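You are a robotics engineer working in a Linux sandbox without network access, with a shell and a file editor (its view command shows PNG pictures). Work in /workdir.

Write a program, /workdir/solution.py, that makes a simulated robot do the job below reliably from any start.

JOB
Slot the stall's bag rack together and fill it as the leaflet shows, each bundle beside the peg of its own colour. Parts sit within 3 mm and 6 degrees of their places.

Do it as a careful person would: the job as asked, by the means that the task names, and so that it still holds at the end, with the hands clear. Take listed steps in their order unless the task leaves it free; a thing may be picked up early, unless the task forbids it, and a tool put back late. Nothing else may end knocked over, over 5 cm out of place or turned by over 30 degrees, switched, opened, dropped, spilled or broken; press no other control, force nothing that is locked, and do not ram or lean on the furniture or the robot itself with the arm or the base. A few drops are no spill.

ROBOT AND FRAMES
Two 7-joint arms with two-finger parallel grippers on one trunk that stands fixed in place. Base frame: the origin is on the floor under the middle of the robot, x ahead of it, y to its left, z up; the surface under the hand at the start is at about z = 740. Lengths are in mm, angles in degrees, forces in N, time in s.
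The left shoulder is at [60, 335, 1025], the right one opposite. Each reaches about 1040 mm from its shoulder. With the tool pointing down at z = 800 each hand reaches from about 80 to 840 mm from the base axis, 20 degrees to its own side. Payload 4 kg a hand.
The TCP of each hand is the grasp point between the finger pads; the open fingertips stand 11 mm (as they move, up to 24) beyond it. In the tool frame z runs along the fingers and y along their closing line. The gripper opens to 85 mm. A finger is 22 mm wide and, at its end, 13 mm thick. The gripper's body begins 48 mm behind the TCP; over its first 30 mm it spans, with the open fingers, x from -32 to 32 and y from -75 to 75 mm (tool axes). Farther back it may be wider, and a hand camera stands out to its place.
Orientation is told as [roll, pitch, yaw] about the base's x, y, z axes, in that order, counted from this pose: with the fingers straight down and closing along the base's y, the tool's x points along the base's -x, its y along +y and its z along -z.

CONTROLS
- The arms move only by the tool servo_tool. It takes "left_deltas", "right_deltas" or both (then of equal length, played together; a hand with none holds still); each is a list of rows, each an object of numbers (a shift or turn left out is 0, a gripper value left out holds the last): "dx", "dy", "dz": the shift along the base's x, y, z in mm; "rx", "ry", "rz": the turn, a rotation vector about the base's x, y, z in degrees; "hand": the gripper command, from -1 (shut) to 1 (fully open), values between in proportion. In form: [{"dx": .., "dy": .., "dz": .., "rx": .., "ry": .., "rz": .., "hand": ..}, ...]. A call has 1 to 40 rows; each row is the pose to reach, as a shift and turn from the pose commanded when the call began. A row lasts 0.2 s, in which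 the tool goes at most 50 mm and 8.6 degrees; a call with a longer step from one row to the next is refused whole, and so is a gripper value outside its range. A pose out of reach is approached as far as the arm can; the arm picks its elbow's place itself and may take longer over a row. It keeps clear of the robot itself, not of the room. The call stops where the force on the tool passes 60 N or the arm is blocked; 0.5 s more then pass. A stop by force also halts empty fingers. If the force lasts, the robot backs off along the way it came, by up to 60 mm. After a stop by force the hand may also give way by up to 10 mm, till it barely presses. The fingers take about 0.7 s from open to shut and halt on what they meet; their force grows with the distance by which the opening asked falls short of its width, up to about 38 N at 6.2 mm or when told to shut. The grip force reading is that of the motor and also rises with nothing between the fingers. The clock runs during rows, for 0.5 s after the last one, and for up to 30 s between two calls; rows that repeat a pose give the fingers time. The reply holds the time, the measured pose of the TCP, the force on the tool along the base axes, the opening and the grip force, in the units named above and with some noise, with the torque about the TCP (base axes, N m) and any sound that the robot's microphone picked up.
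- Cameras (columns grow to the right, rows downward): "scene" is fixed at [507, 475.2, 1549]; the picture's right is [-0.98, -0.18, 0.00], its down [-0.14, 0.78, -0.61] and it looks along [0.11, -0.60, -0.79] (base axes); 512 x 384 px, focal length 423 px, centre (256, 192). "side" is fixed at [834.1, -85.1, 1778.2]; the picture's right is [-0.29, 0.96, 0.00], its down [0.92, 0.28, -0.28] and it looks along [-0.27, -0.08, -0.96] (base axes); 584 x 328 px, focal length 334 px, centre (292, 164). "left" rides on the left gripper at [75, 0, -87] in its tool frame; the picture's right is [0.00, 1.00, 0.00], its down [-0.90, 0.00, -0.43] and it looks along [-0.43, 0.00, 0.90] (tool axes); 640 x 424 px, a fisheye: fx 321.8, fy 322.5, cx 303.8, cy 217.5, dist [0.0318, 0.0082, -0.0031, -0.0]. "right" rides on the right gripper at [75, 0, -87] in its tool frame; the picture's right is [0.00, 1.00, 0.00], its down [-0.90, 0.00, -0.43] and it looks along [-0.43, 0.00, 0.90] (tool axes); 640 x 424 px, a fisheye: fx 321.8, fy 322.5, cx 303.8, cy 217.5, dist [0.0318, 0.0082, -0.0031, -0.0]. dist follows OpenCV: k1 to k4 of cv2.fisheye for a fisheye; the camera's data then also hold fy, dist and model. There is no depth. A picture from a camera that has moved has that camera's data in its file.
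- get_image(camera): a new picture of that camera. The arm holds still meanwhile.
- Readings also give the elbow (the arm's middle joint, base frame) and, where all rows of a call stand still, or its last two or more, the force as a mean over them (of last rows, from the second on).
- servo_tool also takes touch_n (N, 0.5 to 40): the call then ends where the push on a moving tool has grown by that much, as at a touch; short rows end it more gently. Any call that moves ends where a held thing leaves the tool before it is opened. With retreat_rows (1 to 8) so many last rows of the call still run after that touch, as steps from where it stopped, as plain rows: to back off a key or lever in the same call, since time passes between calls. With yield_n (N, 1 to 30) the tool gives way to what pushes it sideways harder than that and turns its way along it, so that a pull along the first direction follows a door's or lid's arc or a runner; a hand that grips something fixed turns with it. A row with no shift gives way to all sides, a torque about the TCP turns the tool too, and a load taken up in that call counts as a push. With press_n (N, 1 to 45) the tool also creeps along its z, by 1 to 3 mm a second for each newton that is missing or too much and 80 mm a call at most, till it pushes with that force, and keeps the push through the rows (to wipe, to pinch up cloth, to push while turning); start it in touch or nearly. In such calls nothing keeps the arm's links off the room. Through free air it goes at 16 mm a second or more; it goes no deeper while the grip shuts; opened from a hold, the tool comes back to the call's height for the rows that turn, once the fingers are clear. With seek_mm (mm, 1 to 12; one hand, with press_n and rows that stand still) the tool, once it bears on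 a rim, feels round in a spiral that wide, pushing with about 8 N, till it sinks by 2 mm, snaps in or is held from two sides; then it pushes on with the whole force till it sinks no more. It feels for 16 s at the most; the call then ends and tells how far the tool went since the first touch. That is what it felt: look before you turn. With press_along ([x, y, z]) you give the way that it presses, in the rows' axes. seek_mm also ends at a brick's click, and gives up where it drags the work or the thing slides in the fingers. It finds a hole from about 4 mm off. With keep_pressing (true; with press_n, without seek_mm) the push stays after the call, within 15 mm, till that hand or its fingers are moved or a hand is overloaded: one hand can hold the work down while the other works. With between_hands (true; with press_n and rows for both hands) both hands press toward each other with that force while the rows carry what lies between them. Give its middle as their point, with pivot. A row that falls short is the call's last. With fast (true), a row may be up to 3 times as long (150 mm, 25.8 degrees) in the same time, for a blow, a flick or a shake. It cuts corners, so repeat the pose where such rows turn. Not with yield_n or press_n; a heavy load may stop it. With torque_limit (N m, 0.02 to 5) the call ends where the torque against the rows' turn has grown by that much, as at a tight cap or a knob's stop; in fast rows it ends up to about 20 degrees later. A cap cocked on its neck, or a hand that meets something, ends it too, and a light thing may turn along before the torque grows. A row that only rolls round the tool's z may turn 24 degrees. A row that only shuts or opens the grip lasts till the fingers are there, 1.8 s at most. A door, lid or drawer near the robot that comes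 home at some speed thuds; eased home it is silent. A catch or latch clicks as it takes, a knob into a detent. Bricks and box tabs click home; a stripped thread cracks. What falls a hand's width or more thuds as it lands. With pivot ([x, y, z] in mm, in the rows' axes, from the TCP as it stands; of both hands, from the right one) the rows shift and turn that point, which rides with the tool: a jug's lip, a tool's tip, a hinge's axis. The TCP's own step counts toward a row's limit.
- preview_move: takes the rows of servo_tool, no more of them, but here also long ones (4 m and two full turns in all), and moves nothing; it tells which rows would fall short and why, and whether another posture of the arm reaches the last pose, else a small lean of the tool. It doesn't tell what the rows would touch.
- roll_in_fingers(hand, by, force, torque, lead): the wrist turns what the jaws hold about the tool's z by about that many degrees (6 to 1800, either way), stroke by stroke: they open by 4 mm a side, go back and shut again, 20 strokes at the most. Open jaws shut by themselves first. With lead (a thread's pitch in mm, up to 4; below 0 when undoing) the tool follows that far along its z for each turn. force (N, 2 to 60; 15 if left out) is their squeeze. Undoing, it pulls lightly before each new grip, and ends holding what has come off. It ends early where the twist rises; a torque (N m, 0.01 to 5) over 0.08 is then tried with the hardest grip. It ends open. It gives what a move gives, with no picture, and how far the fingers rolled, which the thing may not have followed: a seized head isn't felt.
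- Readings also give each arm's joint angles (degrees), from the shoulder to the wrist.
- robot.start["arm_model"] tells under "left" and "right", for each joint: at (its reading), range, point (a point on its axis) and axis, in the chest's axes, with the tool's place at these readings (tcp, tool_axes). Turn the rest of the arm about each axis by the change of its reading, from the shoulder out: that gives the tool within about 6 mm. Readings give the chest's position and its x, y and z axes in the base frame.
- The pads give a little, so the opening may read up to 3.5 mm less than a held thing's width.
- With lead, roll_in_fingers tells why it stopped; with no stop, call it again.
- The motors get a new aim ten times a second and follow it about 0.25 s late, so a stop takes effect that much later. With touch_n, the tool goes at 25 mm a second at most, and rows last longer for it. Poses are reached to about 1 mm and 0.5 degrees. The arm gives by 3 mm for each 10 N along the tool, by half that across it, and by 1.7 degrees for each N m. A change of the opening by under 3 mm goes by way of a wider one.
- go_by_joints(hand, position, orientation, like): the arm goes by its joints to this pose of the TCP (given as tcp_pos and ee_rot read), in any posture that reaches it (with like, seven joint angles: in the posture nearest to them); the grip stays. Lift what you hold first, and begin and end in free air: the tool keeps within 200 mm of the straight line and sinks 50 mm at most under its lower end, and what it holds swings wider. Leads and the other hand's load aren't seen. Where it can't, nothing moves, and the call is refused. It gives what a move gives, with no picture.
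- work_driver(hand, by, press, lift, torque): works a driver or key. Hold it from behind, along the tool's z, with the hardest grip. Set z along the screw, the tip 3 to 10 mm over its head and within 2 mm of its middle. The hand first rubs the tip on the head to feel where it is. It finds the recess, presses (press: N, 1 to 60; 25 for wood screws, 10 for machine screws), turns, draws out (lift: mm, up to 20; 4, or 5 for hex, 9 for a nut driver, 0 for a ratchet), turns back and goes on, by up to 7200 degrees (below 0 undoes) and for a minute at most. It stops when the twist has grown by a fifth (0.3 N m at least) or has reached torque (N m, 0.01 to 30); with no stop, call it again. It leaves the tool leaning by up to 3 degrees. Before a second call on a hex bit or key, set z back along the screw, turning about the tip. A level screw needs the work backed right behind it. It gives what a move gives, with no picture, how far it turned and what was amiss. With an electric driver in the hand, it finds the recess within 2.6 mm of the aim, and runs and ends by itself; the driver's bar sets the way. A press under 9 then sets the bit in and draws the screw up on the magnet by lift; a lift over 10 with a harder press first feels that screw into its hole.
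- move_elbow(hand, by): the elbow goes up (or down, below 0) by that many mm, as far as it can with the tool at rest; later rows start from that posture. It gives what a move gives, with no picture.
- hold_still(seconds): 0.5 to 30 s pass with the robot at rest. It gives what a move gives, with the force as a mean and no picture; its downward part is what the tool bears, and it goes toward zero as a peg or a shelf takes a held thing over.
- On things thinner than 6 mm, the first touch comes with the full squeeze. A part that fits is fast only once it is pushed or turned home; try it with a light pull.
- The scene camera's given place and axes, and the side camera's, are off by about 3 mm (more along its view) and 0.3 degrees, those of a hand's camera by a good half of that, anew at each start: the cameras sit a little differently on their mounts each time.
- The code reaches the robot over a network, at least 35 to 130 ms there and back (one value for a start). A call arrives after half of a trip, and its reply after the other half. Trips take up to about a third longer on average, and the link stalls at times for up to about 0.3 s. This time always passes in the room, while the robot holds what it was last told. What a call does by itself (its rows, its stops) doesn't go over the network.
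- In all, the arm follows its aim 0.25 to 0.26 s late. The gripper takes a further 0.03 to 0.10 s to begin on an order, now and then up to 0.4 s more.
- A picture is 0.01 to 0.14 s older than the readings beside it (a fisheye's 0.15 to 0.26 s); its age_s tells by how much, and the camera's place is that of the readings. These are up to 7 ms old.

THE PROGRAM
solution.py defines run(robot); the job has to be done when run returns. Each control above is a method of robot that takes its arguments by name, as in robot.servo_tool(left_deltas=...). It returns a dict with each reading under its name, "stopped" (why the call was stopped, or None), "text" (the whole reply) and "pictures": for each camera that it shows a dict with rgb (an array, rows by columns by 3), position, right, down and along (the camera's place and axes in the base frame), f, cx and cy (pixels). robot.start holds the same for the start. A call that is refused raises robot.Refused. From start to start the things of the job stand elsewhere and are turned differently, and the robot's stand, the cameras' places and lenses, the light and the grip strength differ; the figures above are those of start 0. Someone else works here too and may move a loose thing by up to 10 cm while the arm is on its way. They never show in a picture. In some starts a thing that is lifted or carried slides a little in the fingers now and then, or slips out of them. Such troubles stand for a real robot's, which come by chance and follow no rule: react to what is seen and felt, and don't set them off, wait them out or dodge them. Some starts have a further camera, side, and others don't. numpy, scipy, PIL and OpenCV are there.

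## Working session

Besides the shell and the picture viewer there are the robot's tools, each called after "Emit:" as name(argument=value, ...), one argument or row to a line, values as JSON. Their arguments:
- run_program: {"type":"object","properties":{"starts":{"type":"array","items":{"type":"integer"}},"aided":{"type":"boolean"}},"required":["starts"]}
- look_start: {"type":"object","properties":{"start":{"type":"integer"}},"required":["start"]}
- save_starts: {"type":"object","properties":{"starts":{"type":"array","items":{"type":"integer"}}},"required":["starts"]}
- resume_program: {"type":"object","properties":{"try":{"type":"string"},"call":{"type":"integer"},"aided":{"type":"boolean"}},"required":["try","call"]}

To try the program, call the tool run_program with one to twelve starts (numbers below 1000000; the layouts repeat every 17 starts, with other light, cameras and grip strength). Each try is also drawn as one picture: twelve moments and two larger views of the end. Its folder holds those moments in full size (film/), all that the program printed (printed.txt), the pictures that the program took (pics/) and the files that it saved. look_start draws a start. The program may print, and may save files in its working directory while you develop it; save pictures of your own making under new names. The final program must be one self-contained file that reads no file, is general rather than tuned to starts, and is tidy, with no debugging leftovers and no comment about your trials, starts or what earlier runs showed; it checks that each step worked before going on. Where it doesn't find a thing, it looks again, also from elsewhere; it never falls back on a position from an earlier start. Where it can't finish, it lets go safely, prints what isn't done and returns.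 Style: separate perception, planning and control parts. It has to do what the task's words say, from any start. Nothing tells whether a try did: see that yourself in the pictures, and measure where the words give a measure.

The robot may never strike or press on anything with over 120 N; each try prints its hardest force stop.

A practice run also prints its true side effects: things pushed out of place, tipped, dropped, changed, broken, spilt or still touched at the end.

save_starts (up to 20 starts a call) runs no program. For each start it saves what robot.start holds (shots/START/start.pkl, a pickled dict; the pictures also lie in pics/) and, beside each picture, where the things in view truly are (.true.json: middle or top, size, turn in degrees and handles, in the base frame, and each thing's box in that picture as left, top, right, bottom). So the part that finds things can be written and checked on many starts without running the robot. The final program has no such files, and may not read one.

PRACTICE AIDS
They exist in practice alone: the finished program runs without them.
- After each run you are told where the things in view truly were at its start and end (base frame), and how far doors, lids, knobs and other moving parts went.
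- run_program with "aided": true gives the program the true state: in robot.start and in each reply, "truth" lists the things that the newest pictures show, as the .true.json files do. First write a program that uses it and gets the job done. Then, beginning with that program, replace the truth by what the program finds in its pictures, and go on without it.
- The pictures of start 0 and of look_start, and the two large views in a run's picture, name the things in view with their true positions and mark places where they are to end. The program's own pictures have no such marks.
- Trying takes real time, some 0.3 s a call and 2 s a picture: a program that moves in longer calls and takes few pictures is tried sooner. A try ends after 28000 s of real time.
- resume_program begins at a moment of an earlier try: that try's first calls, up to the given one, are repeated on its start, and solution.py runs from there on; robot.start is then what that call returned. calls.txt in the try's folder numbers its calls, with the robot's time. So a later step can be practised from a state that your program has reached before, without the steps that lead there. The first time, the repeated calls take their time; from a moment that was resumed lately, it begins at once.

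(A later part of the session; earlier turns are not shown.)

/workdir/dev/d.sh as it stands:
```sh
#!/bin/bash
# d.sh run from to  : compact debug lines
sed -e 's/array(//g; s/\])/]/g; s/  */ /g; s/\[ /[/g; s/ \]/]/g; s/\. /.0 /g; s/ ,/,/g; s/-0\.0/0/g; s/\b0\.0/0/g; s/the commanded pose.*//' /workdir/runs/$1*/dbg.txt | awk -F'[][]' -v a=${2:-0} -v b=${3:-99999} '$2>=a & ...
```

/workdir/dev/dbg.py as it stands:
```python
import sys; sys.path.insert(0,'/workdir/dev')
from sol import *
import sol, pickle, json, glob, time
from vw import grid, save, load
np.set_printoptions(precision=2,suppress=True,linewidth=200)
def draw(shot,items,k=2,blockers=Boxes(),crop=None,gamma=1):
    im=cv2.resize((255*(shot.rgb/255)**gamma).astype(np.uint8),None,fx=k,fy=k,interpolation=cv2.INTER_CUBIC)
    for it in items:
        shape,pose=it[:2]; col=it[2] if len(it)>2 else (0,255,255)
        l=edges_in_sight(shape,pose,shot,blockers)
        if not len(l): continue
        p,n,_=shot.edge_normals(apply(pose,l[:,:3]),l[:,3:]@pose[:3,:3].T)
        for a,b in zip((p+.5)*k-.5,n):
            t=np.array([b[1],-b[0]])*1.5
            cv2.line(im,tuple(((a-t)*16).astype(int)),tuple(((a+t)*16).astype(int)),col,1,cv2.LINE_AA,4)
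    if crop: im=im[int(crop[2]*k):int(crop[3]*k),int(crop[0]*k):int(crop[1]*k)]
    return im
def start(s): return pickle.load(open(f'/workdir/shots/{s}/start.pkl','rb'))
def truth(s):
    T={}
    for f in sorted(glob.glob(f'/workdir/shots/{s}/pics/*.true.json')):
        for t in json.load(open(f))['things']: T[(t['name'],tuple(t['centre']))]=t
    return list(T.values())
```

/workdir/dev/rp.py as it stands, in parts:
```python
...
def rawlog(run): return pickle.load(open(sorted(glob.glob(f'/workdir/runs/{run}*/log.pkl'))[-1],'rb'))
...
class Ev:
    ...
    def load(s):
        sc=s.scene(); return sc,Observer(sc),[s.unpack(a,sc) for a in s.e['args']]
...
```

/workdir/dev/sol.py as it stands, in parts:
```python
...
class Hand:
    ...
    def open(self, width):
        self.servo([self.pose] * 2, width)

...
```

```bash
cd /workdir; grep -n -A22 "^def plate_grasps" dev/sol_010.py; for s in 21 27 33 31; do echo == $s; dev/d.sh 011_start$s | grep -v "register\|change\|in hand\|short\|home\|verify" | head -60; done
```

```text
1269:def plate_grasps(shape, offsets):
1270-    """Grasps on the top edge, best near the first offset, where the camera also sees the plate's end."""
1271-    thickness, top = shape.size[1], shape.size[2] / 2
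1272-    return Grasps(thickness, (22.0, 30.0), thickness + 10,
1273-                  [(x, top - 14, 0, tilt, 12, 0.04 * abs(x - offsets[0]) + abs(tilt) * (0.07 if tilt > 0 else 0.1))
1274-                   for x in offsets for tilt in (0, -10, 10, -20, 20, -30, 30, -40, 40, 50)])
1275-
1276-
1277-GRASPS = {
1278-    SIDE: plate_grasps(SIDE, (-24, 0, 24)),
1279-    WALL: plate_grasps(WALL, (-22, 0, 22)),
1280-    SIGN: plate_grasps(SIGN, (-20, 0, 20, 40)),
1281-    POST: Grasps(16.0, (28.0, 36.0), 26.0,
1282-                 [(0, 54, yaw, tilt, 12, 0.07 * abs(tilt)) for yaw in (0, 90) for tilt in range(-40, 51, 10)]),
1283-    BUNDLE: Grasps(34.0, (41.0, 46.0, 54.0, 68.0), 40.0,
1284-                   [(x, 57.5 - depth, 0, tilt, 6, 0.06 * abs(x) + 0.08 * abs(tilt) + 1.5 * (depth < 20))
1285-                    for x in (0, -20, 20, -40, 40) for tilt in (0, -12, 12, -24, 24, 36) for depth in (14, 22)]),
1286-    PEG: Grasps(19.0, (26.0, 32.0), 26.0,
1287-                [(side * x, z, 0, side * tilt, bite, cost) for side in (1, -1) for x, z, tilt, bite, cost in (
1288-                    (0, 4, 0, 10, 0), (0, 4, 6, 10, 0), (0, 4, 10, 9, 0.2), (0, 3, 15, 8, 0.5), (4.5, 4, 0, 10, 0.7),
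1289-                    (4.5, 4, 5, 10, 0.7), (5.5, 5, -2.5, 9, 1.5), (0, 1, 30, 4, 2), (0, -0.4, 45, 1, 3), (0, 2.4, 60, 3.5, 3), (0, 3, 75, 5.5, 2),
1290-                    (0, 0, 90, 8, 1), (0, 5, 90, 8, 2), (0, -5, 90, 8, 2), (0, -3, 105, 5.5, 2), (0, -2.4, 120, 3.5, 3),
1291-                    (0, 0.4, 135, 1, 3))], range(0, 360, 15))}
== 21
[23] missing [] ['table', 'rack', 'leaflet', 'bar', 'stand']
[23] MOVE green peg right rack [0 30.0 10.] 10 drop 0 t 49.5
[26] confirm green peg (0.81, 53, [0.1, -1.1, -1.1, 1.3, 0, 0.])
[29] confirm green peg (0.88, 50, [0.2, 0.1, -0.5, -0.3, 0, 0.])
[52] MOVE green peg left rack [60.0 132.0 10.] 14 drop 0 t 149.5
[53] servo right [-0.4 -2.4 -2.9 0 0.5 -0.3] [1.2 -0.3 0.5] 
[56] servo left [-2.9 10.2 -3.6 1.7 2.2 -13.9] [-0.1 -1.2 -0.8] 
[56] MOVE green peg right rack [60.0 132.0 10.] 14 drop 0 t 165.0
[59] servo right [0.3 -3.8 1.9 0.2 -0.4 0.2] [0.7 -0.7 0.] 
[61] confirm green peg (0.56, 48, [0.2, 1.1, 3.8, -0.6, 0, -0.])
[64] confirm green peg (1.0, 33, [0.5, 0, -2.0, 1.4, -0.4, -0.])
[85] MOVE green peg right bar [-130.0 0 10.] 4 drop 0 t 218.0
[87] confirm green peg (0.97, 31, [-0.8, -1.5, 0, 0, 0, 0.])
[90] confirm green peg (0.97, 35, [-0.4, 0, -0.1, 0, 0, 0.])
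[111] MOVE red bundle right table [730.0 -410.0 792.] 0 drop 0 t 255.0
[113] confirm red bundle (0.71, 63, [-1.1, -0.4, -0.3, 0, 0, -0.])
[119] servo left [-26.4 -97.7 -59.5 0.2 0 6.4] [-0.5 -0.1 -0.6] 
[136] MOVE orange bundle left table [730.0 460.0 792.] 27 drop 0 t 295.7
[138] servo left [-53.6 85.6 -89.1 -7.1 6.6 -132.6] [0.5 0.3 0.] 
[138] MOVE orange bundle left table [730.0 460.0 792.] 29 drop 0 t 301.0
[139] servo left [-45.6 96.2 -93.2 -7.2 7.6 -139.4] [-0.4 0 -0.4] 
[139] MOVE orange bundle left table [730.0 460.0 792.] 30 drop 0 t 302.4
[140] servo left [-45.6 96.2 -93.2 -7.2 7.6 -139.4] [0.5 -0.4 1.4] 
[140] MOVE orange bundle left table [730.0 460.0 792.] 32 drop 0 t 303.9
[141] servo left [-47.0 95.2 -89.6 -7.2 7.6 -139.4] [-0.4 -0.6 -0.4] 
[143] Not done: ['side', 'side', 'wall', 'wall', 'wall', 'wall', 'wall', 'red peg', 'green peg', 'purple peg', 'orange peg', 'post', 'post', 'sign', 'red bundle', 'green 
[143] real 1086 cpu 103 calls 144
== 27
[23] missing ['post'] ['table', 'rack', 'leaflet', 'bar', 'stand']
[23] MOVE purple peg right rack [0 30.0 10.] 10 drop 0 t 50.8
[26] confirm purple peg (0.88, 48, [0.1, 0, -1.5, -3.1, 0, 0.])
[29] confirm purple peg (0.9, 48, [-0.1, -0.5, 0.6, 1.2, 0, -0.])
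[52] OFF purple peg [0.1 4.7 -0.2 0.5 0.4 -0.]
[52] MOVE purple peg left rack [60.0 132.0 10.] 14 drop 0 t 124.4
[55] servo left [-3.3 2.5 -1.6 0.2 0.7 -3.7] [0.6 -0.6 -0.1] 
[55] MOVE purple peg right rack [60.0 132.0 10.] 14 drop 0 t 139.1
[60] confirm purple peg (0.84, 45, [0.4, -0.1, 1.2, -0.7, -0.2, -0.])
[63] confirm purple peg (1.0, 33, [0.2, 0.9, -0.4, 0.4, -0.1, -0.])
[84] MOVE purple peg right bar [-26.0 0 10.] 3 drop 0 t 192.9
[86] confirm purple peg (0.94, 35, [0.4, -0.6, 0, 0, 0, 0.])
[89] confirm purple peg (0.92, 37, [-1.1, 0.1, -0.1, 0, 0, 0.])
[95] servo left [0 -3.1 -1.5 0.1 0.1 0.2] [0.9 1.0 -0.4] 
[110] MOVE red bundle right rack [0 0 52.] 1 drop 0 t 230.1
[112] confirm red bundle (0.71, 58, [3.0, 0, 0, 0, 0.1, 0.])
[120] servo left [1.9 -2.5 -1.2 0.3 0.1 0.] [0.2 0.6 1.1] 
[132] servo right [-1.0 -0.7 -2.7 0 0 0.] [-0.7 -0.1 -0.9] 
[134] MOVE red bundle left table [550.0 460.0 792.] 0 drop 0 t 276.9
[136] servo left [8.2 0.1 -1.3 0.1 -1.2 2.7] [-0.1 -0.4 0.1] 
[136] MOVE red bundle left table [550.0 460.0 792.] 1 drop 0 t 287.1
[138] confirm red bundle (0.51, 78, [2.9, 0.5, 0.2, 0, 0.1, -0.1])
[143] servo left [1.4 -2.0 1.9 -0.1 0.1 0.] [0.1 0.7 -3.] 
[158] MOVE red peg right rack [0 30.0 10.] 8 drop 0 t 324.0
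[161] confirm red peg (0.63, 49, [0, -1.4, 0.7, 3.5, 0, 0.])
[164] confirm red peg (0.96, 109, [1.0, -1.0, -0.8, 1.5, 0.1, 0.])
[190] OFF red peg [0.2 -4.3 -0.6 -1.0 0.8 0.]
[190] MOVE red peg left rack [60.0 132.0 10.] 13 drop 0 t 370.8
[193] confirm red peg (0.76, 50, [-0.3, -0.5, 2.0, -0.2, 0.1, 0.])
[196] confirm red peg (0.83, 46, [-0.4, 0.2, -1.3, 2.4, 0.2, -0.])
[217] MOVE red peg right bar [26.0 0 10.] 3 drop 0 t 417.4
[220] confirm red peg (0.89, 35, [-2.9, -2.4, -0.1, 0, 0, 0.])
[223] confirm red peg (1.0, 37, [1.4, 0.3, -0.1, 0, 0, 0.])
[242] servo right [-3.7 -2.9 13.5 -0.5 1.0 0.] [1.7 1.0 0.5] stopped in row 3 (right hand): it sank and bears again, or is held from two sides; the com
[242] sought -0.5 [-3.3 -0.6 -0.5]
[249] OFF red peg [2.4 -2.1 -1.7 0.4 0 0.]
[249] MOVE side left rack [88.0 0 20.] 1 drop 0 t 475.1
[251] confirm side (0.9, 105, [3.3, 0.6, -0.1, -0.5, -0.1, 0.4])
[254] confirm side (0.97, 60, [-2.0, 0.3, -0.1, 0.1, -0.1, -0.1])
[257] servo left [0.7 3.7 -5.5 -0.1 0 0.] [4.5 -0.5 7.4] 
[257] width 9.2
[259] servo left [0.5 -4.5 6.7 -0.6 -0.2 0.1] [-0.6 0.3 -0.5] 
[259] Setback: the fingers missed the side
[261] servo right [-2.1 -2.7 -0.5 -0.1 0.1 -0.] [0.4 0.2 0.9] 
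[271] servo right [1.1 -2.5 1.7 0.2 -0.2 -0.2] [-0.1 0.4 0.6] 
[284] missing ['red bundle'] ['table', 'rack', 'leaflet', 'bar', 'stand']
[284] STOP missing ['red bundle']
[286] Not done: ['side', 'side', 'wall', 'wall', 'wall', 'wall', 'wall', 'red peg', 'green peg', 'purple peg', 'orange peg', 'post', 'post', 'sign', 'red bundle', 'green 
[286] real 1585 cpu 148 calls 287
== 33
[23] missing [] ['table', 'rack', 'leaflet', 'bar', 'stand']
[23] MOVE red bundle right table [610.0 -480.0 792.] 0 drop 0 t 50.8
[26] confirm red bundle None
[26] Setback: the red bundle is not where it was
[50] missing [] ['table', 'rack', 'leaflet', 'bar', 'stand']
[50] MOVE orange bundle right table [520.0 -410.0 792.] 0 drop 0 t 168.5
[53] confirm orange bundle (0.77, 61, [-0.3, -1.2, 0, 0, 0, -0.3])
[73] MOVE purple peg right rack [60.0 132.0 10.] 8 drop 0 t 229.3
[76] confirm purple peg (0.69, 51, [0.2, 0, 9.2, -1.9, -0.1, -0.])
[76] Setback: the purple peg has moved
[76] MOVE purple peg right rack [60.0 132.0 10.] 9 drop 0 t 240.2
[78] confirm purple peg (0.61, 51, [0, -0.3, -0.6, -0.2, -0.1, -0.])
[81] confirm purple peg (0.97, 111, [3.3, 0, -0.8, 0.4, 0.1, -0.])
[84] servo right [0.1 1.3 -4.4 -0.1 -0.1 0.1] [0 -0.9 9.5] 
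[84] width 0.1
[86] servo right [1.2 -1.5 4.3 -0.1 0 0.1] [-0.8 -0.4 0.2] 
[86] Setback: the fingers missed the purple peg
[96] servo right [2.4 0.2 2.1 0.3 0.1 -0.1] [0.1 0.9 -0.4] 
[110] missing [] ['table', 'rack', 'leaflet', 'bar', 'stand']
[110] MOVE purple peg right rack [0 -50.0 10.] 10 drop 0 t 301.3
[113] confirm purple peg (0.92, 51, [0.1, -1.2, 1.9, 1.4, 0, 0.])
[116] confirm purple peg (1.0, 51, [0.3, 0.1, -1.4, -0.6, -0.1, -0.])
[139] MOVE purple peg left rack [60.0 132.0 10.] 14 drop 0 t 362.9
[142] confirm purple peg (0.83, 48, [-0.3, -2.1, -1.5, -0.3, 0.2, 0.])
[145] confirm purple peg (1.0, 33, [-0.3, -0.1, 0.6, -0.1, 0.1, -0.])
[165] MOVE purple peg right bar [-78.0 0 10.] 4 drop 0 t 407.7
[169] confirm purple peg (0.95, 37, [0.9, -0.1, -0.1, 0, 0, 0.])
[172] confirm purple peg (0.87, 39, [0.9, 1.0, -0.2, 0, 0, 0.])
[198] MOVE orange peg right rack [0 -50.0 10.] 13 drop 0 t 466.3
[202] confirm orange peg (0.82, 38, [0.1, -1.2, 0.9, 2.4, -0.2, 0.])
[205] confirm orange peg (0.8, 35, [0.1, 0.5, -1.3, -2.0, -0.1, -0.])
[225] MOVE orange peg left rack [60.0 132.0 10.] 14 drop 0 t 512.7
[228] confirm orange peg (0.65, 49, [-0.2, -0.2, 0.8, 1.2, 0.1, -0.])
[231] confirm orange peg (1.0, 33, [-0.5, -0.3, -1.5, -0.6, 0.4, 0.])
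[251] MOVE orange peg right bar [26.0 0 10.] 5 drop 0 t 555.3
[254] confirm orange peg (0.97, 30, [-0.7, -0.2, 0, 0, 0, -0.])
[257] confirm orange peg (0.94, 35, [0.1, 0.1, -0.1, 0, 0, 0.])
[272] servo right [-5.7 3.1 15.1 0.6 0.4 0.1] [0.3 1.1 0.2] stopped in row 3 (right hand): it sank and bears again, or is held from two sides; the com
[272] sought -2.8 [-3.4 -0.6 -2.8]
[279] MOVE side left rack [88.0 0 20.] 4 drop 0 t 605.5
[281] confirm side (0.95, 108, [-1.3, -0.7, -0.2, -0.9, -0.1, -0.1])
[284] confirm side (0.94, 79, [1.1, 0, -0.4, -0.7, 0, -0.])
[287] servo left [-0.4 3.7 -4.4 -0.1 0 0.] [0.8 -0.1 9.8] 
[287] width 9.7
[289] servo left [1.4 -3.9 4.1 0.3 0.3 -0.1] [-0.9 -0.2 -0.6] 
[289] Setback: the fingers missed the side
[314] missing [] ['table', 'rack', 'leaflet', 'bar', 'stand']
[314] MOVE side left rack [88.0 0 20.] 7 drop 0 t 666.2
[316] confirm side (0.94, 106, [0.4, 0, -0.4, -0.8, -0.1, 0.1])
[319] confirm side (0.92, 75, [-1.3, -0.2, -0.5, -0.7, 0.1, 0.1])
[322] Setback: the fingers met something on their way to the side
[324] Not done: ['side', 'side', 'wall', 'wall', 'wall', 'wall', 'wall', 'red peg', 'green peg', 'purple peg', 'orange peg', 'post', 'post', 'sign', 'red bundle', 'green 
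[324] real 1703 cpu 174 calls 325
== 31
[23] missing [] ['table', 'rack', 'leaflet', 'bar', 'stand']
[23] MOVE red peg right rack [0 30.0 10.] 9 drop 0 t 51.2
[25] confirm red peg (0.69, 52, [0.1, -1.4, 0.6, -5.8, -0.1, -0.])
[28] confirm red peg (0.95, 119, [0.3, 0.3, -0.7, 2.3, 0.1, -0.])
[51] MOVE red peg right rack [-60.0 132.0 10.] 14 drop 0 t 120.2
[54] confirm red peg (0.83, 47, [0.4, -0.4, 0.8, -0.3, -0.2, -0.])
[57] confirm red peg (0.89, 35, [0.2, 1.2, -0.5, 0.4, -0.1, 0.])
[76] MOVE red peg right bar [-26.0 0 10.] 3 drop 0 t 161.6
[79] confirm red peg (0.94, 35, [-0.3, 0.3, 0, 0, 0, 0.])
[80] servo right [3.0 0.2 -0.6 0 -0.5 0.1] [-0.2 0.5 -0.4] 
[82] confirm red peg (0.89, 37, [-0.5, -0.9, -0.1, 0, 0, 0.])
[101] servo right [-3.6 0.8 13.7 1.1 1.0 0.5] [0.8 -0.1 -0.1] stopped in row 3 (right hand): it sank and bears again, or is held from two sides; the com
[101] sought -1.2 [-1.4 2.6 -1.2]
[108] MOVE purple peg right rack [0 -50.0 10.] 10 drop 0 t 219.6
[109] servo right [2.3 -0.4 2.1 -0.1 -0.3 -0.2] [-0.2 0.5 -0.6] 
[110] confirm purple peg (0.81, 48, [0.1, 0.5, -0.4, 0.7, 0.1, -0.])
[113] confirm purple peg (0.85, 46, [0.2, -0.4, -2.0, 0.5, 0, 0.])
[138] MOVE purple peg right rack [-60.0 132.0 10.] 14 drop 0 t 267.4
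[141] confirm purple peg (0.85, 47, [0.4, 0.1, 1.1, -1.1, -0.2, -0.])
[144] confirm purple peg (0.97, 33, [0.6, 0.4, -0.5, 0.6, -0.3, -0.])
[149] servo right [-86.6 -46.6 6.2 0.2 5.8 96.3] [-0.5 -0.1 0.3] stopped in row 11 (right hand): the held thing left the tool; 
[149] LOST purple peg width 0.3 at [463.0 -25.0 821.]
[149] Setback: the purple peg slipped out
[150] servo left [-3.5 1.5 0.5 -0.2 0 -0.] [-0.1 -0.1 -0.1] 
[160] servo right [2.2 -2.6 0.7 0.1 -0.2 0.] [-0.5 -0.1 1.] 
[173] missing [] ['table', 'rack', 'leaflet', 'bar', 'stand']
[173] MOVE purple peg right bar [-78.0 0 10.] 3 drop 0 t 327.6
[174] servo right [0.5 3.0 -0.4 0 0.3 -0.3] [-0.4 -0.3 -0.2] 
[175] confirm purple peg (0.97, 35, [0.3, 1.9, -0.1, 0, 0, 0.])
[178] confirm purple peg (0.84, 37, [-0.6, -3.2, -0.1, 0, 0, 0.])
[199] MOVE side left rack [88.0 0 20.] 4 drop 0 t 381.7
[202] confirm side (1.0, 108, [-3.5, -1.2, -0.2, 0.2, 0, -0.])
[205] confirm side (0.91, 74, [0.8, -0.1, -0.2, -1.6, 0, -0.1])
[208] servo left [0.5 -1.6 -5.8 -0.2 0.1 -0.] [-0.6 1.3 11.5] 
[209] servo left [-1.1 2.2 4.8 0.1 0 -0.] [-0.2 0.3 0.3] 
[230] MOVE side left rack [-88.0 0 20.] 2 drop 0 t 434.2
[232] confirm side (0.9, 102, [-1.5, -1.7, 0.1, 0.6, 0, 0.])
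[233] servo left [2.2 -1.9 0.8 -0.2 0.4 -0.3] [0.2 0.6 0.2] 
[235] confirm side (1.0, 75, [0.4, 1.0, -0.3, -0.8, 0, -0.3])
[238] Setback: the fingers met something on their way to the side
[263] missing [] ['table', 'rack', 'leaflet', 'bar', 'stand']
[263] MOVE side left rack [-88.0 0 20.] 2 drop 0 t 491.7
[266] confirm side (1.0, 112, [1.2, 0.3, -0.2, 0.8, 0, -0.])
[269] confirm side (0.99, 72, [-0.3, 0.8, -0.3, 0.9, 0, -0.1])
[272] Setback: the fingers met something on their way to the side
[274] servo left [0.9 0.2 -2.9 -0.3 0.1 0.2] [-0.4 0.4 -0.7] 
[296] missing [] ['table', 'rack', 'leaflet', 'bar', 'stand']
[296] MOVE side left rack [-88.0 0 20.] 3 drop 0 t 565.3
[299] confirm side (0.97, 99, [-1.8, 0.1, -0.2, -0.4, 0.1, -0.2])
[302] confirm side (1.0, 74, [-0.5, -0.6, 0, 0.5, 0, 0.2])
[305] Setback: the fingers met something on their way to the side
[315] servo right [3.0 -1.0 1.1 0 0.2 0.4] [0.2 0.5 0.6] 
[329] missing [] ['table', 'rack', 'leaflet', 'bar', 'stand']
[329] MOVE side left rack [-88.0 0 20.] 3 drop 0 t 638.8
[331] confirm side (0.94, 109, [2.4, -0.4, 0.1, -0.7, 0, 0.2])
[334] confirm side (0.92, 75, [-0.5, -0.2, -0.1, -0.7, 0, 0.1])
[337] servo left [0.7 -0.4 -6.7 0.6 -0.1 -0.] [-6.9 1.2 12.2] 
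[338] servo left [-0.6 1.7 6.4 -0.5 0.1 0.] [0.3 0.2 -1.] 
[338] Setback: the side is stuck
[339] Not done: ['side', 'wall', 'wall', 'wall', 'wall', 'wall', 'red peg', 'green peg', 'purple peg', 'orange peg', 'post', 'post', 'sign', 'red bundle', 'green bundle',
```

```bash
cd /workdir/dev; export OMP_NUM_THREADS=1; cat > k1.py <<'EOF'
from rp import *
import sys
def show(run,ids):
    log=rawlog(run)
    for i in ids:
        n,k,r=log[i]
        if n!='servo_tool': continue
        s='left' if 'left_deltas' in k else 'right'
        rows=k[s+'_deltas']
        print(run,i,s,len(rows),'last',{a:round(b) for a,b in rows[-1].items()})
        print('   ',r[s+'_tcp_pos'],r[s+'_ee_rot'],r[s+'_joint angles'],'elb',r[s+'_elbow'])
        o='right' if s=='left' else 'left'
        print('    other',r[o+'_tcp_pos'],r[o+'_ee_rot'],'elb',r[o+'_elbow'])
        t=r['text']; print('   ',[l for l in t.split('\n') if not l.startswith(('left','right','t:','chest'))])
if __name__=='__main__':
    show(sys.argv[1],map(int,sys.argv[2:]))
EOF
python3 k1.py 011_start21 54 55 56 57 118 119 137 138 139; python3 k1.py 011_start27 54 55 135 136; cat arm_model0.txt | head -30
```

```text
011_start21 54 left 20 last {'dx': 6, 'dy': -70, 'dz': -37, 'rx': 43, 'ry': -75, 'rz': -104, 'hand': 0}
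    [584.3, 111.7, 927.8] [9.7, 31.5, 155.8] [151.6, -40.2, 117.4, 108.8, 55.6, 26.4, -36.4] elb [303.2, 443.2, 1353.1]
    other [430.5, -457.8, 1032.9] [0.0, 0.5, 160.3] elb [151.6, -341.4, 1436.2]
    []
011_start21 55 left 20 last {'dx': 6, 'dy': -72, 'dz': -38, 'rx': 82, 'ry': -36, 'rz': -106, 'hand': 0}
    [589.1, 40.3, 890.9] [-22.5, -36.3, 30.5] [175.3, -60.1, 105.5, 110.9, 109.2, 74.4, 44.9] elb [421.8, 344.0, 1241.2]
    other [430.6, -458.0, 1032.8] [0.0, 0.5, 160.3] elb [151.6, -341.4, 1436.2]
    []
011_start21 56 left 6 last {'dx': 1, 'dy': -13, 'dz': -7, 'rx': 19, 'ry': -4, 'rz': -15, 'hand': 0}
    [590.6, 38.2, 887.6] [-14.4, -41.0, 18.5] [175.3, -74.2, 91.6, 110.8, 117.7, 93.0, 60.4] elb [462.8, 352.0, 1145.3]
    other [430.7, -458.0, 1032.8] [0.0, 0.5, 160.3] elb [151.6, -341.4, 1436.2]
    []
011_start21 57 left 20 last {'dx': -112, 'dy': 293, 'dz': 99, 'rx': -61, 'ry': 19, 'rz': 116}
    [479.6, 332.2, 986.2] [-7.5, 10.6, 142.4] [128.8, -64.8, 63.4, 109.9, 68.4, 98.3, -29.7] elb [303.3, 616.5, 1208.4]
    other [430.7, -457.9, 1032.8] [0.0, 0.5, 160.3] elb [151.6, -341.4, 1436.2]
    []
011_start21 118 right 27 last {'dx': 202, 'dy': -100, 'dz': 40, 'rx': 0, 'ry': 0, 'rz': 98}
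    [730.3, -409.5, 888.5] [-0.1, 0.0, 180.0] [-6.0, 59.5, 3.3, 37.9, -2.9, 82.6, 8.0] elb [420.0, -372.1, 1240.7]
    other [355.9, 18.0, 937.5] [40.3, -6.4, -162.6] elb [333.4, 507.1, 1289.2]
    []
011_start21 119 left 13 last {'dx': 278, 'dy': -256, 'dz': 2, 'rx': -2, 'ry': 13, 'rz': 15, 'hand': 1}
    [547.0, -158.7, 937.5] [38.0, -15.1, -151.7] [175.5, -70.9, 92.6, 84.1, 69.8, 49.0, -112.2] elb [455.7, 350.0, 1169.1]
    other [730.4, -409.5, 888.8] [-0.1, 0.0, 179.9] elb [422.1, -374.3, 1234.5]
    []
011_start21 137 right 12 last {'dx': -301, 'dy': -49, 'dz': 147, 'rx': 0, 'ry': 2, 'rz': -20}
    [429.4, -457.9, 1029.7] [0.0, -0.1, 160.4] [-12.9, 12.7, 8.2, 95.2, -1.7, 72.3, 1.8] elb [150.6, -354.1, 1436.1]
    other [546.4, -157.4, 936.0] [38.1, -15.0, -151.8] elb [454.0, 348.9, 1170.7]
    []
011_start21 138 left 20 last {'dx': 81, 'dy': -101, 'dz': -33, 'rx': 17, 'ry': -78, 'rz': -107, 'hand': 1}
    [546.4, -157.4, 936.0] [38.1, -15.0, -151.8] [175.4, -70.8, 92.7, 84.3, 69.8, 48.9, -112.2] elb [454.0, 348.9, 1170.7]
    other [429.3, -457.9, 1029.8] [0.0, -0.1, 160.4] elb [150.6, -354.1, 1436.1]
    []
011_start21 139 left 21 last {'dx': 86, 'dy': -107, 'dz': -34, 'rx': 18, 'ry': -81, 'rz': -112, 'hand': 1}
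    [546.4, -157.4, 936.0] [38.1, -15.0, -151.8] [175.4, -70.8, 92.7, 84.3, 69.8, 48.9, -112.2] elb [454.0, 348.9, 1170.7]
    other [429.3, -457.9, 1029.7] [0.0, -0.1, 160.4] elb [150.6, -354.1, 1436.1]
    []
011_start27 54 left 20 last {'dx': 6, 'dy': -73, 'dz': -37, 'rx': 43, 'ry': -76, 'rz': -104, 'hand': 0}
    [531.9, 113.8, 928.3] [9.3, 31.7, 155.0] [152.0, -31.3, 122.0, 117.8, 49.0, 17.8, -34.5] elb [254.8, 418.1, 1386.7]
    other [430.0, -460.8, 1030.4] [-0.2, 0.0, 160.1] elb [158.8, -337.2, 1433.8]
    []
011_start27 55 left 20 last {'dx': 6, 'dy': -75, 'dz': -38, 'rx': 82, 'ry': -38, 'rz': -106, 'hand': 0}
    [538.8, 42.1, 892.0] [-25.2, -34.7, 33.4] [175.3, -69.7, 91.7, 118.9, 112.9, 92.3, 39.1] elb [452.6, 351.6, 1179.0]
    other [430.0, -460.8, 1030.4] [-0.2, 0.0, 160.1] elb [158.8, -337.2, 1433.8]
    []
011_start27 135 right 21 last {'dx': -93, 'dy': -487, 'dz': 128, 'rx': 0, 'ry': 0, 'rz': -109}
    [429.8, -461.0, 1031.3] [-0.1, -0.3, 159.9] [-10.4, 12.8, 11.7, 94.7, -2.8, 72.9, 2.6] elb [151.6, -356.3, 1437.0]
    other [488.2, 246.6, 944.5] [39.9, -6.3, 177.7] elb [314.8, 659.3, 1090.0]
    []
011_start27 136 left 18 last {'dx': 37, 'dy': -214, 'dz': -42, 'rx': 37, 'ry': 25, 'rz': 85, 'hand': 1}
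    [524.0, 39.1, 904.4] [-0.1, -1.2, -93.4] [175.4, -67.1, 92.1, 79.1, 66.5, 91.3, -161.1] elb [449.1, 352.2, 1194.1]
    other [429.8, -460.8, 1031.6] [-0.1, -0.2, 159.9] elb [152.9, -351.0, 1434.6]
    []
{'left': {'at': [4.89, 19.34, -31.69, 83.51, 10.17, 80.03, 143.12], 'range': [[-175.0, 175.0], [-126.0, 126.0], [-175.0, 175.0], [2.0, 145.0], [-175.0, 175.0], [-117.0, 117.0], [-175.0, 175.0]], 'point': [[60.0, 330.0, -128.4], [60.5, 335.4, 0.0], [130.4, 335.8, 198.5], [196.2, 324.7, 398.1], [356.8, 196.3, 363.1], [440.1, 133.6, 344.8], [440.0, 133.4, 177.3]], 'axis': [[0.0, 0.0, -1.0], [0.0853, 0.9964, 0.0], [0.3299, -0.0282, 0.9436], [0.5664, 0.8056, -0.1739], [0.7877, -0.5912, -0.1732], [0.6003, 0.7998, 0.0], [0.0, 0.0, -1.0]], 'slides': [False, False, False, False, False, False, False], 'tcp': [440.0, 133.4, 35.3], 'tool_axes': [[-1.0, 0.0002, 0.0], [0.0002, 1.0, 0.0], [0.0, 0.0, -1.0]]}, 'right': {'at': [28.02, 40.17, 68.83, 81.26, -37.29, 83.42, -139.93], 'range': [[-175.0, 175.0], [-126.0, 126.0], [-175.0, 175.0], [2.0, 145.0], [-175.0, 175.0], [-117.0, 117.0], [-175.0, 175.0]], 'point': [[60.0, -330.0, -128.4], [62.5, -334.7, 0.0], [185.3, -276.6, 160.8], [308.0, -208.7, 317.7], [469.4, -337.8, 290.1], [550.1, -405.4, 278.0], [550.3, -405.3, 110.6]], 'axis': [[0.0, 0.0, 1.0], [-0.4698, 0.8828, 0.0], [-0.5694, -0.303, -0.7642], [0.4594, 0.6536, -0.6015], [-0.7604, 0.6394, 0.1141], [0.6436, 0.7653, 0.0005], [-0.0007, 0.0, 1.0]], 'slides': [False, False, False, False, False, False, False], 'tcp': [550.4, -405.3, -31.5], 'tool_axes': [[-1.0, -0.0001, -0.0007], [-0.0001, 1.0, 0.0], [0.0007, 0.0, -1.0]]}}
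```

```bash
cd /workdir/dev; export OMP_NUM_THREADS=1; cat > k2.py <<'EOF'
from rp import *
import sys
log=rawlog(sys.argv[1]); s=sys.argv[2]; last=None
for i,(n,k,r) in enumerate(log[:int(sys.argv[3])]):
    if s+'_joint angles' in r:
        q=np.array(r[s+'_joint angles'])
        if last is None or abs(q-last).max()>12:
            print(i,np.round(r[s+'_tcp_pos']).astype(int),np.round(r[s+'_ee_rot']).astype(int),q.round().astype(int),np.round(r[s+'_elbow']).astype(int)); last=q
EOF
python3 k2.py 011_start21 left 120; cat > k3.py <<'EOF'
from rp import *
import sys,os
for d in sorted(glob.glob('/workdir/runs/01[01]_*')+glob.glob('/workdir/runs/009_*')):
    if not os.path.exists(d+'/log.pkl'): continue
    log=pickle.load(open(d+'/log.pkl','rb')); out=[]
    for s in('left','right'):
        q=np.array([r[s+'_joint angles'] for _,_,r in log if s+'_joint angles' in r])
        out.append(f"{s} q0 {q[0,:3].round()} q1 {q[:,0].min():.0f}..{q[:,0].max():.0f} q2 {q[:,1].min():.0f} q3 {q[:,2].min():.0f}..{q[:,2].max():.0f} q5 {q[:,4].min():.0f}..{q[:,4].max():.0f}")
    print(d[-11:],*out)
EOF
python3 k3.py
```

```text
0 [ 459  291 1072] [0 0 0] [134 -47  76  89  46 101 127] [ 278  540 1319]
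1 [508 261 990] [ 0  0 90] [144 -39 108  91  38  78  49] [ 276  469 1354]
3 [690 263 990] [ 0  0 90] [167 -58 117  43  49  97  66] [ 407  395 1255]
5 [648 242 989] [   0    0 -180] [168 -48 133  56  33  87 -25] [ 367  382 1310]
7 [587 314 989] [  0   0 -90] [ 157  -37  139   74   24   77 -107] [ 297  410 1366]
35 [577 184 964] [  0 -41 -80] [ 138  -45  122   94   -4   48 -101] [ 286  514 1328]
54 [584 112 928] [ 10  32 156] [152 -40 117 109  56  26 -36] [ 303  443 1353]
55 [589  40 891] [-22 -36  30] [175 -60 106 111 109  74  45] [ 422  344 1241]
56 [591  38 888] [-14 -41  18] [175 -74  92 111 118  93  60] [ 463  352 1145]
57 [480 332 986] [ -8  11 142] [129 -65  63 110  68  98 -30] [ 303  616 1208]
58 [ 430  460 1029] [   0    0 -160] [110 -55  71  96  52 102 -57] [ 190  646 1270]
71 [672 183 940] [ 40  -6 178] [153 -82  77  52  53  91 -31] [ 435  511 1089]
96 [356  18 938] [  40   -6 -163] [ 145  -52   87  133   76   28 -124] [ 333  507 1289]
119 [ 547 -159  938] [  38  -15 -152] [ 176  -71   93   84   70   49 -112] [ 456  350 1169]
/009_start0 left q0 [  5.  19. -32.] q1 -5..48 q2 2 q3 -32..28 q5 -63..62 right q0 [28. 40. 69.] q1 -7..64 q2 15 q3 -8..69 q5 -64..6
009_start12 left q0 [ 10.  35. -29.] q1 9..38 q2 7 q3 -56..27 q5 -72..17 right q0 [-40.  39. -84.] q1 -45..33 q2 -3 q3 -84..6 q5 -28..39
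/009_start5 left q0 [-36.  32. -69.] q1 -40..31 q2 4 q3 -69..-2 q5 2..49 right q0 [  1.  21. -39.] q1 -12..49 q2 -8 q3 -39..35 q5 -52..22
/010_start0 left q0 [  5.  19. -32.] q1 -3..49 q2 -2 q3 -32..36 q5 -61..52 right q0 [28. 40. 69.] q1 -8..66 q2 -7 q3 3..81 q5 -59..32
010_start12 left q0 [ 10.  35. -29.] q1 -20..67 q2 7 q3 -44..43 q5 -67..17 right q0 [-40.  39. -84.] q1 -44..44 q2 -15 q3 -84..40 q5 -67..46
010_start13 left q0 [ -2.  22. -43.] q1 -10..51 q2 2 q3 -43..44 q5 -59..50 right q0 [-27.  34. -57.] q1 -27..70 q2 -11 q3 -57..59 q5 -55..59
/010_start2 left q0 [  9.  34. -30.] q1 -4..51 q2 2 q3 -30..50 q5 -73..17 right q0 [34. 22. 73.] q1 -14..51 q2 6 q3 -8..73 q5 -52..4
/010_start3 left q0 [30. 30. 57.] q1 -27..49 q2 13 q3 -34..57 q5 -34..26 right q0 [ -3.  19. -40.] q1 -44..54 q2 1 q3 -68..32 q5 -60..64
/010_start5 left q0 [-36.  32. -69.] q1 -50..33 q2 1 q3 -69..7 q5 -44..50 right q0 [  1.  21. -39.] q1 -16..49 q2 -8 q3 -39..35 q5 -50..41
011_start18 left q0 [-18.  21. -38.] q1 -18..80 q2 12 q3 -38..98 q5 -77..13 right q0 [  1.  32. -36.] q1 1..57 q2 15 q3 -36..97 q5 -81..19
011_start21 left q0 [134. -47.  76.] q1 109..176 q2 -82 q3 63..139 q5 -4..118 right q0 [ -4.  31. -40.] q1 -13..60 q2 12 q3 -40..37 q5 -32..93
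011_start24 left q0 [ -2.  31. -36.] q1 -3..50 q2 13 q3 -36..38 q5 -62..19 right q0 [-13.  32. -49.] q1 -20..60 q2 5 q3 -49..24 q5 -81..69
011_start25 left q0 [ 13.  19. -22.] q1 6..61 q2 13 q3 -22..74 q5 -71..7 right q0 [-40.  39. -69.] q1 -40..58 q2 2 q3 -69..41 q5 -55..64
011_start26 left q0 [ -1.  30. -34.] q1 -17..44 q2 13 q3 -34..30 q5 -23..20 right q0 [-17.  19. -56.] q1 -27..74 q2 -0 q3 -56..55 q5 -56..40
011_start27 left q0 [137. -46.  82.] q1 106..175 q2 -106 q3 62..140 q5 -12..113 right q0 [ 16.  22. -23.] q1 -14..66 q2 9 q3 -27..44 q5 -34..97
011_start28 left q0 [  5.  18. -30.] q1 -2..58 q2 13 q3 -30..50 q5 -70..10 right q0 [-34.  32. -74.] q1 -38..54 q2 4 q3 -74..20 q5 -30..118
011_start31 left q0 [-27.  34. -69.] q1 -27..43 q2 12 q3 -69..22 q5 -58..31 right q0 [-22.  18. -59.] q1 -57..47 q2 2 q3 -68..21 q5 -41..111
011_start32 left q0 [-10.  26. -37.] q1 -10..35 q2 26 q3 -37..20 q5 -17..20 right q0 [-12.  31. -50.] q1 -12..79 q2 13 q3 -50..81 q5 -70..41
011_start33 left q0 [  3.  19. -33.] q1 -5..54 q2 5 q3 -33..51 q5 -75..12 right q0 [-10.  20. -50.] q1 -44..145 q2 -59 q3 -52..119 q5 -48..60
```

```bash
cd /workdir/dev; export OMP_NUM_THREADS=1; cat moved.py; ./d.sh 011_start18 | grep -v "change\|short\|home" | sed -n 1,50p; python3 moved.py 011_start18 011_start33 011_start24 011_start25 011_start26 011_start28 011_start32 011_start27 011_start21 011_start31
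```

```text
from rp import *
def moved(run):
    log=rawlog(run); known={}; hands={}
    for i,(n,k,rep) in enumerate(log):
        if 'left_tcp_pos' in rep: hands={s:np.array(rep[s+'_tcp_pos']) for s in('left','right')}; t=rep['t']; held={s:rep[s+'_width']<80 for s in hands}
        cur={}
        for a in rep.get('truth') or []: cur.setdefault(a['name'],[]).append(np.array(a['centre']))
        for name,cs in cur.items():
            old=known.setdefault(name,[])
            new=[c for c in cs if all(length(c-o)>5 for o in old)]
            for c in new:
                if old and i and all(length(c-h)>90 or not held[s] for s,h in hands.items()) and len(old)>={'cross wall':5,'slotted side':2,'sign post':2}.get(name,1):
                    o=min(old,key=lambda o:length(o-c)); print(run,i,'t',t,name,'new at',c,'nearest old',o)
            old+=new
for run in sys.argv[1:]: moved(run)
[16] servo right [0.6 -1.8 -2.3 0.1 0.1 0.2] [0.9 -0.1 -1.] 
[23] missing [] ['table', 'rack', 'leaflet', 'bar', 'stand']
[23] MOVE purple bundle right table [770.0 -380.0 792.] 1 drop 0 t 49.3
[26] confirm purple bundle (0.74, 58, [0.8, 0.1, -0.1, 0, 0, -0.6])
[35] in hand purple bundle 157 (0.85, [-0.2, 0.9, 0.4]) (0.86, [-0.3, 1.0, 0.6]) 
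[38] in hand purple bundle 136 (0.81, [0, -0.2, 0.2]) (0.81, [-0.1, -0.2, 0.3]) 
[42] in hand purple bundle 136 (0.81, [-0.1, 0.8, -0.1]) (0.8, [-0.1, 0.9, -0.1]) 
[46] verify purple bundle 0.73 184 [-1.2 -1.0 0.4 0 0.2 0.1]
[46] MOVE orange peg right rack [0 -50.0 10.] 11 drop 0 t 119.9
[49] confirm orange peg (0.86, 51, [0.1, -1.3, 1.3, 5.0, -0.2, 0.])
[52] confirm orange peg (0.62, 55, [0.2, 0.6, -0.7, 1.5, 0, 0.])
[61] register [(1.0, 138, [1.6, 0.8, 0.7, -0.2]), (0.96, 149, [0.4, 0.5, -0.1, -0.3])]
[61] in hand orange peg 63 (0.56, [0.2, 0.1, 0.]) (0.7, [1.8, 1.7, 4.5]) SLID
[64] register [(1.0, 132, [-0.4, 0.9, -0.1, 0.2]), (0.95, 148, [-1.6, -0.4, -0.4, -0.2])]
[64] in hand orange peg 52 (0.73, [0.1, 0.1, 0.]) (0.72, [0.1, 0.1, 0.7]) 
[67] register [(1.0, 121, [-0.6, -0.7, 0.1, 0.1]), (0.96, 134, [-1.3, -1.3, -0.3, -0.3])]
[67] in hand orange peg 47 (0.66, [0.2, 0.1, 0.]) (0.79, [-0.6, -0.6, 2.7]) 
[71] register [(1.0, 117, [0.4, 1.2, -0.9, -0.3]), (0.96, 132, [-0.8, -0.5, -0.4, -0.5])]
[71] in hand orange peg 40 (0.88, [0.1, 0, 0.]) (0.9, [0.1, -0.1, 0.7]) 
[75] register [(1.0, 134, [0.7, -0.1, 0, -0.]), (0.96, 144, [-0.7, -1.7, 0.1, -0.1])]
[75] verify orange peg 0.82 106 [0.4 0.8 -0.8 -0.7 -0.3 0.]
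[75] MOVE orange peg left rack [-60.0 132.0 10.] 13 drop 0 t 168.3
[79] confirm orange peg (0.79, 47, [0.4, -0.2, 1.2, 0.3, -0.2, 0.])
[82] confirm orange peg (0.97, 36, [-0.1, -0.1, -2.0, 0.3, 0.2, -0.])
[90] register [(1.0, 26, [-0.4, -1.1, 0.6, 0.])]
[90] in hand orange peg 22 (1.0, [0.6, 0.2, -0.1]) (1.0, [0.3, -1.7, -2.3]) 
[92] register [(0.91, 22, [0, -0.6, 0.7, 0.])]
[92] Setback: the rack is not where it was
[115] missing ['orange peg'] ['table', 'rack', 'leaflet', 'bar', 'stand']
[115] MOVE away orange peg rack
[121] register [(0.98, 122, [1.6, -0.7, -0.2, -0.]), (0.97, 218, [1.3, 0, -0.6, -0.])]
[121] in hand orange peg 63 (0.59, [0.2, 0.7, -0.1]) (0.79, [0.6, 2.5, 0.3]) SLID
[124] register [(0.98, 118, [-0.3, -0.4, 0.5, -0.]), (0.97, 200, [-0.2, 0.9, -0.3, -0.1])]
[124] in hand orange peg 62 (0.76, [0, -0.1, -0.]) (0.78, [-0.1, -0.6, -1.1]) 
[128] register [(0.98, 102, [0.2, 0.8, 0, 0.2]), (0.96, 184, [0.3, 1.1, -0.7, 0.])]
[128] in hand orange peg 50 (0.82, [-0.1, -0.3, -0.]) (0.82, [-0.1, -0.6, -0.9]) 
[132] register [(0.98, 121, [-0.9, -0.4, -0.1, -0.1]), (0.97, 204, [-0.1, 0.3, -0.8, -0.2])]
[132] verify orange peg 0.93 45 [-0.6 0.6 -0.9 0 -0.1 0.]
[132] MOVE orange peg right bar [-78.0 0 10.] 5 drop 0 t 290.6
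[135] confirm orange peg (0.97, 31, [-1.2, -0.7, 0, 0, 0, -0.])
[138] confirm orange peg (0.97, 35, [0, 0.7, -0.1, 0, 0, 0.])
[147] register [(0.84, 88, [0.2, 0.9, 0.1, -0.6]), (0.97, 60, [-0.9, 1.1, -0.3, -0.3])]
[147] in hand orange peg 61 (0.84, [0, -0.4, -0.]) (0.89, [-0.3, -0.3, -2.7]) 
[150] register [(0.79, 82, [-1.3, -0.5, 0.5, -0.1]), (0.98, 59, [-1.1, -0.3, -0.3, -0.2])]
[150] in hand orange peg 57 (0.82, [-0.3, -0.3, -0.]) (0.86, [-0.1, -0.4, -1.4]) 
[154] register [(0.85, 67, [-0.1, -0.3, -0.4, 0.]), (0.96, 46, [0.4, 1.2, -0.1, 0.])]
[154] in hand orange peg 22 (0.82, [0.1, -0.1, 0.]) (0.86, [0.4, -0.4, 0.7]) 
[159] register [(0.85, 78, [-0.2, -1.2, 0.2, -0.1]), (0.96, 48, [0.4, 1.2, -0.1, 0.2])]
[159] verify orange peg 0.92 49 [-0.3 -0.3 -1.1 0.2 0 0.]
[159] MOVE side left rack [88.0 0 20.] 1 drop 0 t 335.4
011_start18 48 t 131.8 green bag bundle new at [ 868. -242.  791.] nearest old [ 805. -259.  791.]
011_start33 58 t 209.7 purple marker peg new at [ 461. -263.  750.] nearest old [ 462. -256.  752.]
```

```bash
cd /workdir/dev; export OMP_NUM_THREADS=1; cat slides.py; python3 slides.py $(cd ../runs; ls -d 009_* 010_* 011_start{18,21,24,25,26,27,28,31,32,33}) 2>&1 | cut -c1-200 | tail -40; grep -H "LOST" ../runs/*/dbg.txt | cut -c1-150
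```

```text
from rp import *
def slides(run):
    log=rawlog(run); prev={}; carries=0
    for i,(n,k,rep) in enumerate(log):
        if n!='servo_tool': continue
        for s in ('left','right'):
            w=rep[s+'_width']; T=pose_of(rep,s); rows=k.get(s+'_deltas')
            if rows and rows[-1].get('hand')==-1.0:
                ts=[t for t in tr(log,i) if 'base' not in t['name']]; t=min(ts,key=lambda t:length(t['centre']-apply(T,[0,0,20])),default=None)
                ok=t and length(t['centre']-apply(T,[0,0,20]))<(15 if 18<w<20 else 70) and (('peg' in t['name'])==(17.5<w<21))
                prev[s]=(t['name'] if ok else None,apply(inv(T),t['centre']) if ok else None,rep['t'],place_of(T),t['tilt'] if ok else 0); carries+=1; continue
            if s not in prev: continue
            if rows and 'hand' in rows[-1]: del prev[s]; continue
            name,loc,t0,p0,tilt=prev[s]
            if w<1.5: print(run,i,s,'OUT',name,'t since grip %.1f'%(rep['t']-t0),'at',place_of(T).round(),'from',p0.round(),'carry',carries,'t',rep['t']); del prev[s]; continue
            if not name: continue
            ts=tr(log,i,name)
            if not ts: continue
            t=min(ts,key=lambda t:length(apply(inv(T),t['centre'])-loc)); l=apply(inv(T),t['centre'])
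            if length(l-loc)>32: continue
            if length(l-loc)>3.5 and not rep['stopped']: print(run,i,s,name,'moved',fmt(T[:3,:3]@(l-loc)),'tilt',tilt,t['tilt'],'t since grip %.1f'%(rep['t']-t0),'rows',len(rows or []),'touch' if 'touch_n' in k else '','carry',carries,'t',rep['t'],'grip',rep[s+'_grip_force'])
            prev[s]=(name,l,t0,p0,t['tilt'])
    print(run,'carries',carries)
for run in sys.argv[1:]: slides(run)
009_start0 348 right sign post moved [-2.0 -0.3 3.9] tilt 8 7 t since grip 36.8 rows 3  carry 13 t 744.2 grip 37.6
009_start0 364 right sign post moved [-0.2 -4.3 2.1] tilt 15 23 t since grip 86.2 rows 3  carry 13 t 793.6 grip 37.4
009_start0 365 right sign post moved [-1.0 -1.9 3.1] tilt 23 25 t since grip 87.3 rows 3  carry 13 t 794.7 grip 37.9
009_start0 carries 13
009_start12 66 left purple marker peg moved [-0.3 0.3 4.5] tilt 10 16 t since grip 34.8 rows 3  carry 2 t 165.2 grip 21.4
009_start12 carries 2
009_start5 carries 4
010_start0 carries 18
010_start12 carries 23
010_start13 94 left cross wall moved [-1.0 1.5 3.0] tilt 0 0 t since grip 30.1 rows 10 touch carry 3 t 238.3 grip 34.9
010_start13 230 right OUT None t since grip 3.6 at [ 365. -166.  897.] from [ 363. -167.  783.] carry 8 t 494.2
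010_start13 418 right sign post moved [-1.7 -1.3 -19.9] tilt 0 0 t since grip 2.1 rows 8 touch carry 14 t 852.0 grip 35.8
010_start13 carries 20
010_start2 31 right OUT slotted side t since grip 7.4 at [ 491. -201.  877.] from [600.  99. 811.] carry 1 t 105.2
010_start2 carries 5
010_start3 80 left cross wall moved [0.3 -2.3 -19.4] tilt 0 0 t since grip 2.3 rows 8 touch carry 3 t 197.6 grip 40.1
010_start3 400 right sign post moved [-0.6 -3.6 1.8] tilt 0 2 t since grip 33.7 rows 3  carry 14 t 744.7 grip 42.4
010_start3 965 left OUT stall sign t since grip 3.6 at [596. 324. 878.] from [604. 322. 815.] carry 20 t 1915.9
010_start3 carries 20
010_start5 58 left slotted side moved [2.7 -0.8 -2.9] tilt 1 3 t since grip 7.0 rows 21  carry 2 t 146.2 grip 21.0
010_start5 69 left slotted side moved [-0.2 0.4 -19.5] tilt 0 1 t since grip 19.0 rows 4 touch carry 2 t 158.2 grip 21.2
010_start5 198 left cross wall moved [-0.2 -2.1 -2.8] tilt 0 0 t since grip 8.5 rows 3 touch carry 7 t 405.1 grip 21.1
010_start5 470 left stall sign moved [0.6 -1.7 -5.0] tilt 0 4 t since grip 6.4 rows 18  carry 15 t 875.5 grip 18.3
010_start5 carries 19
011_start18 carries 8
011_start21 carries 4
011_start24 carries 8
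011_start25 carries 5
011_start26 195 left cross wall moved [3.6 0.4 0.8] tilt 2 1 t since grip 2.2 rows 8 touch carry 5 t 438.1 grip 40.6
011_start26 carries 6
011_start27 carries 9
011_start28 carries 7
011_start31 149 right OUT purple marker peg t since grip 4.2 at [463. -25. 821.] from [419. -38. 788.] carry 5 t 290.0
011_start31 209 left slotted side moved [1.1 -2.1 -21.1] tilt 3 0 t since grip 2.2 rows 8 touch carry 7 t 402.2 grip 42.6
011_start31 carries 8
011_start32 135 left slotted side moved [2.4 -0.6 2.8] tilt 0 0 t since grip 44.1 rows 3  carry 4 t 307.7 grip 28.6
011_start32 carries 4
011_start33 carries 9
../runs/010_start13/dbg.txt:[230] LOST green peg width 0.2 at [ 365. -166.  897.]
../runs/010_start2/dbg.txt:[31] LOST side width 0.0 at [ 491. -201.  877.]
../runs/010_start3/dbg.txt:[965] LOST sign width 0.0 at [596. 323. 878.]
../runs/011_start31/dbg.txt:[149] LOST purple peg width 0.3 at [463. -25. 821.]
```

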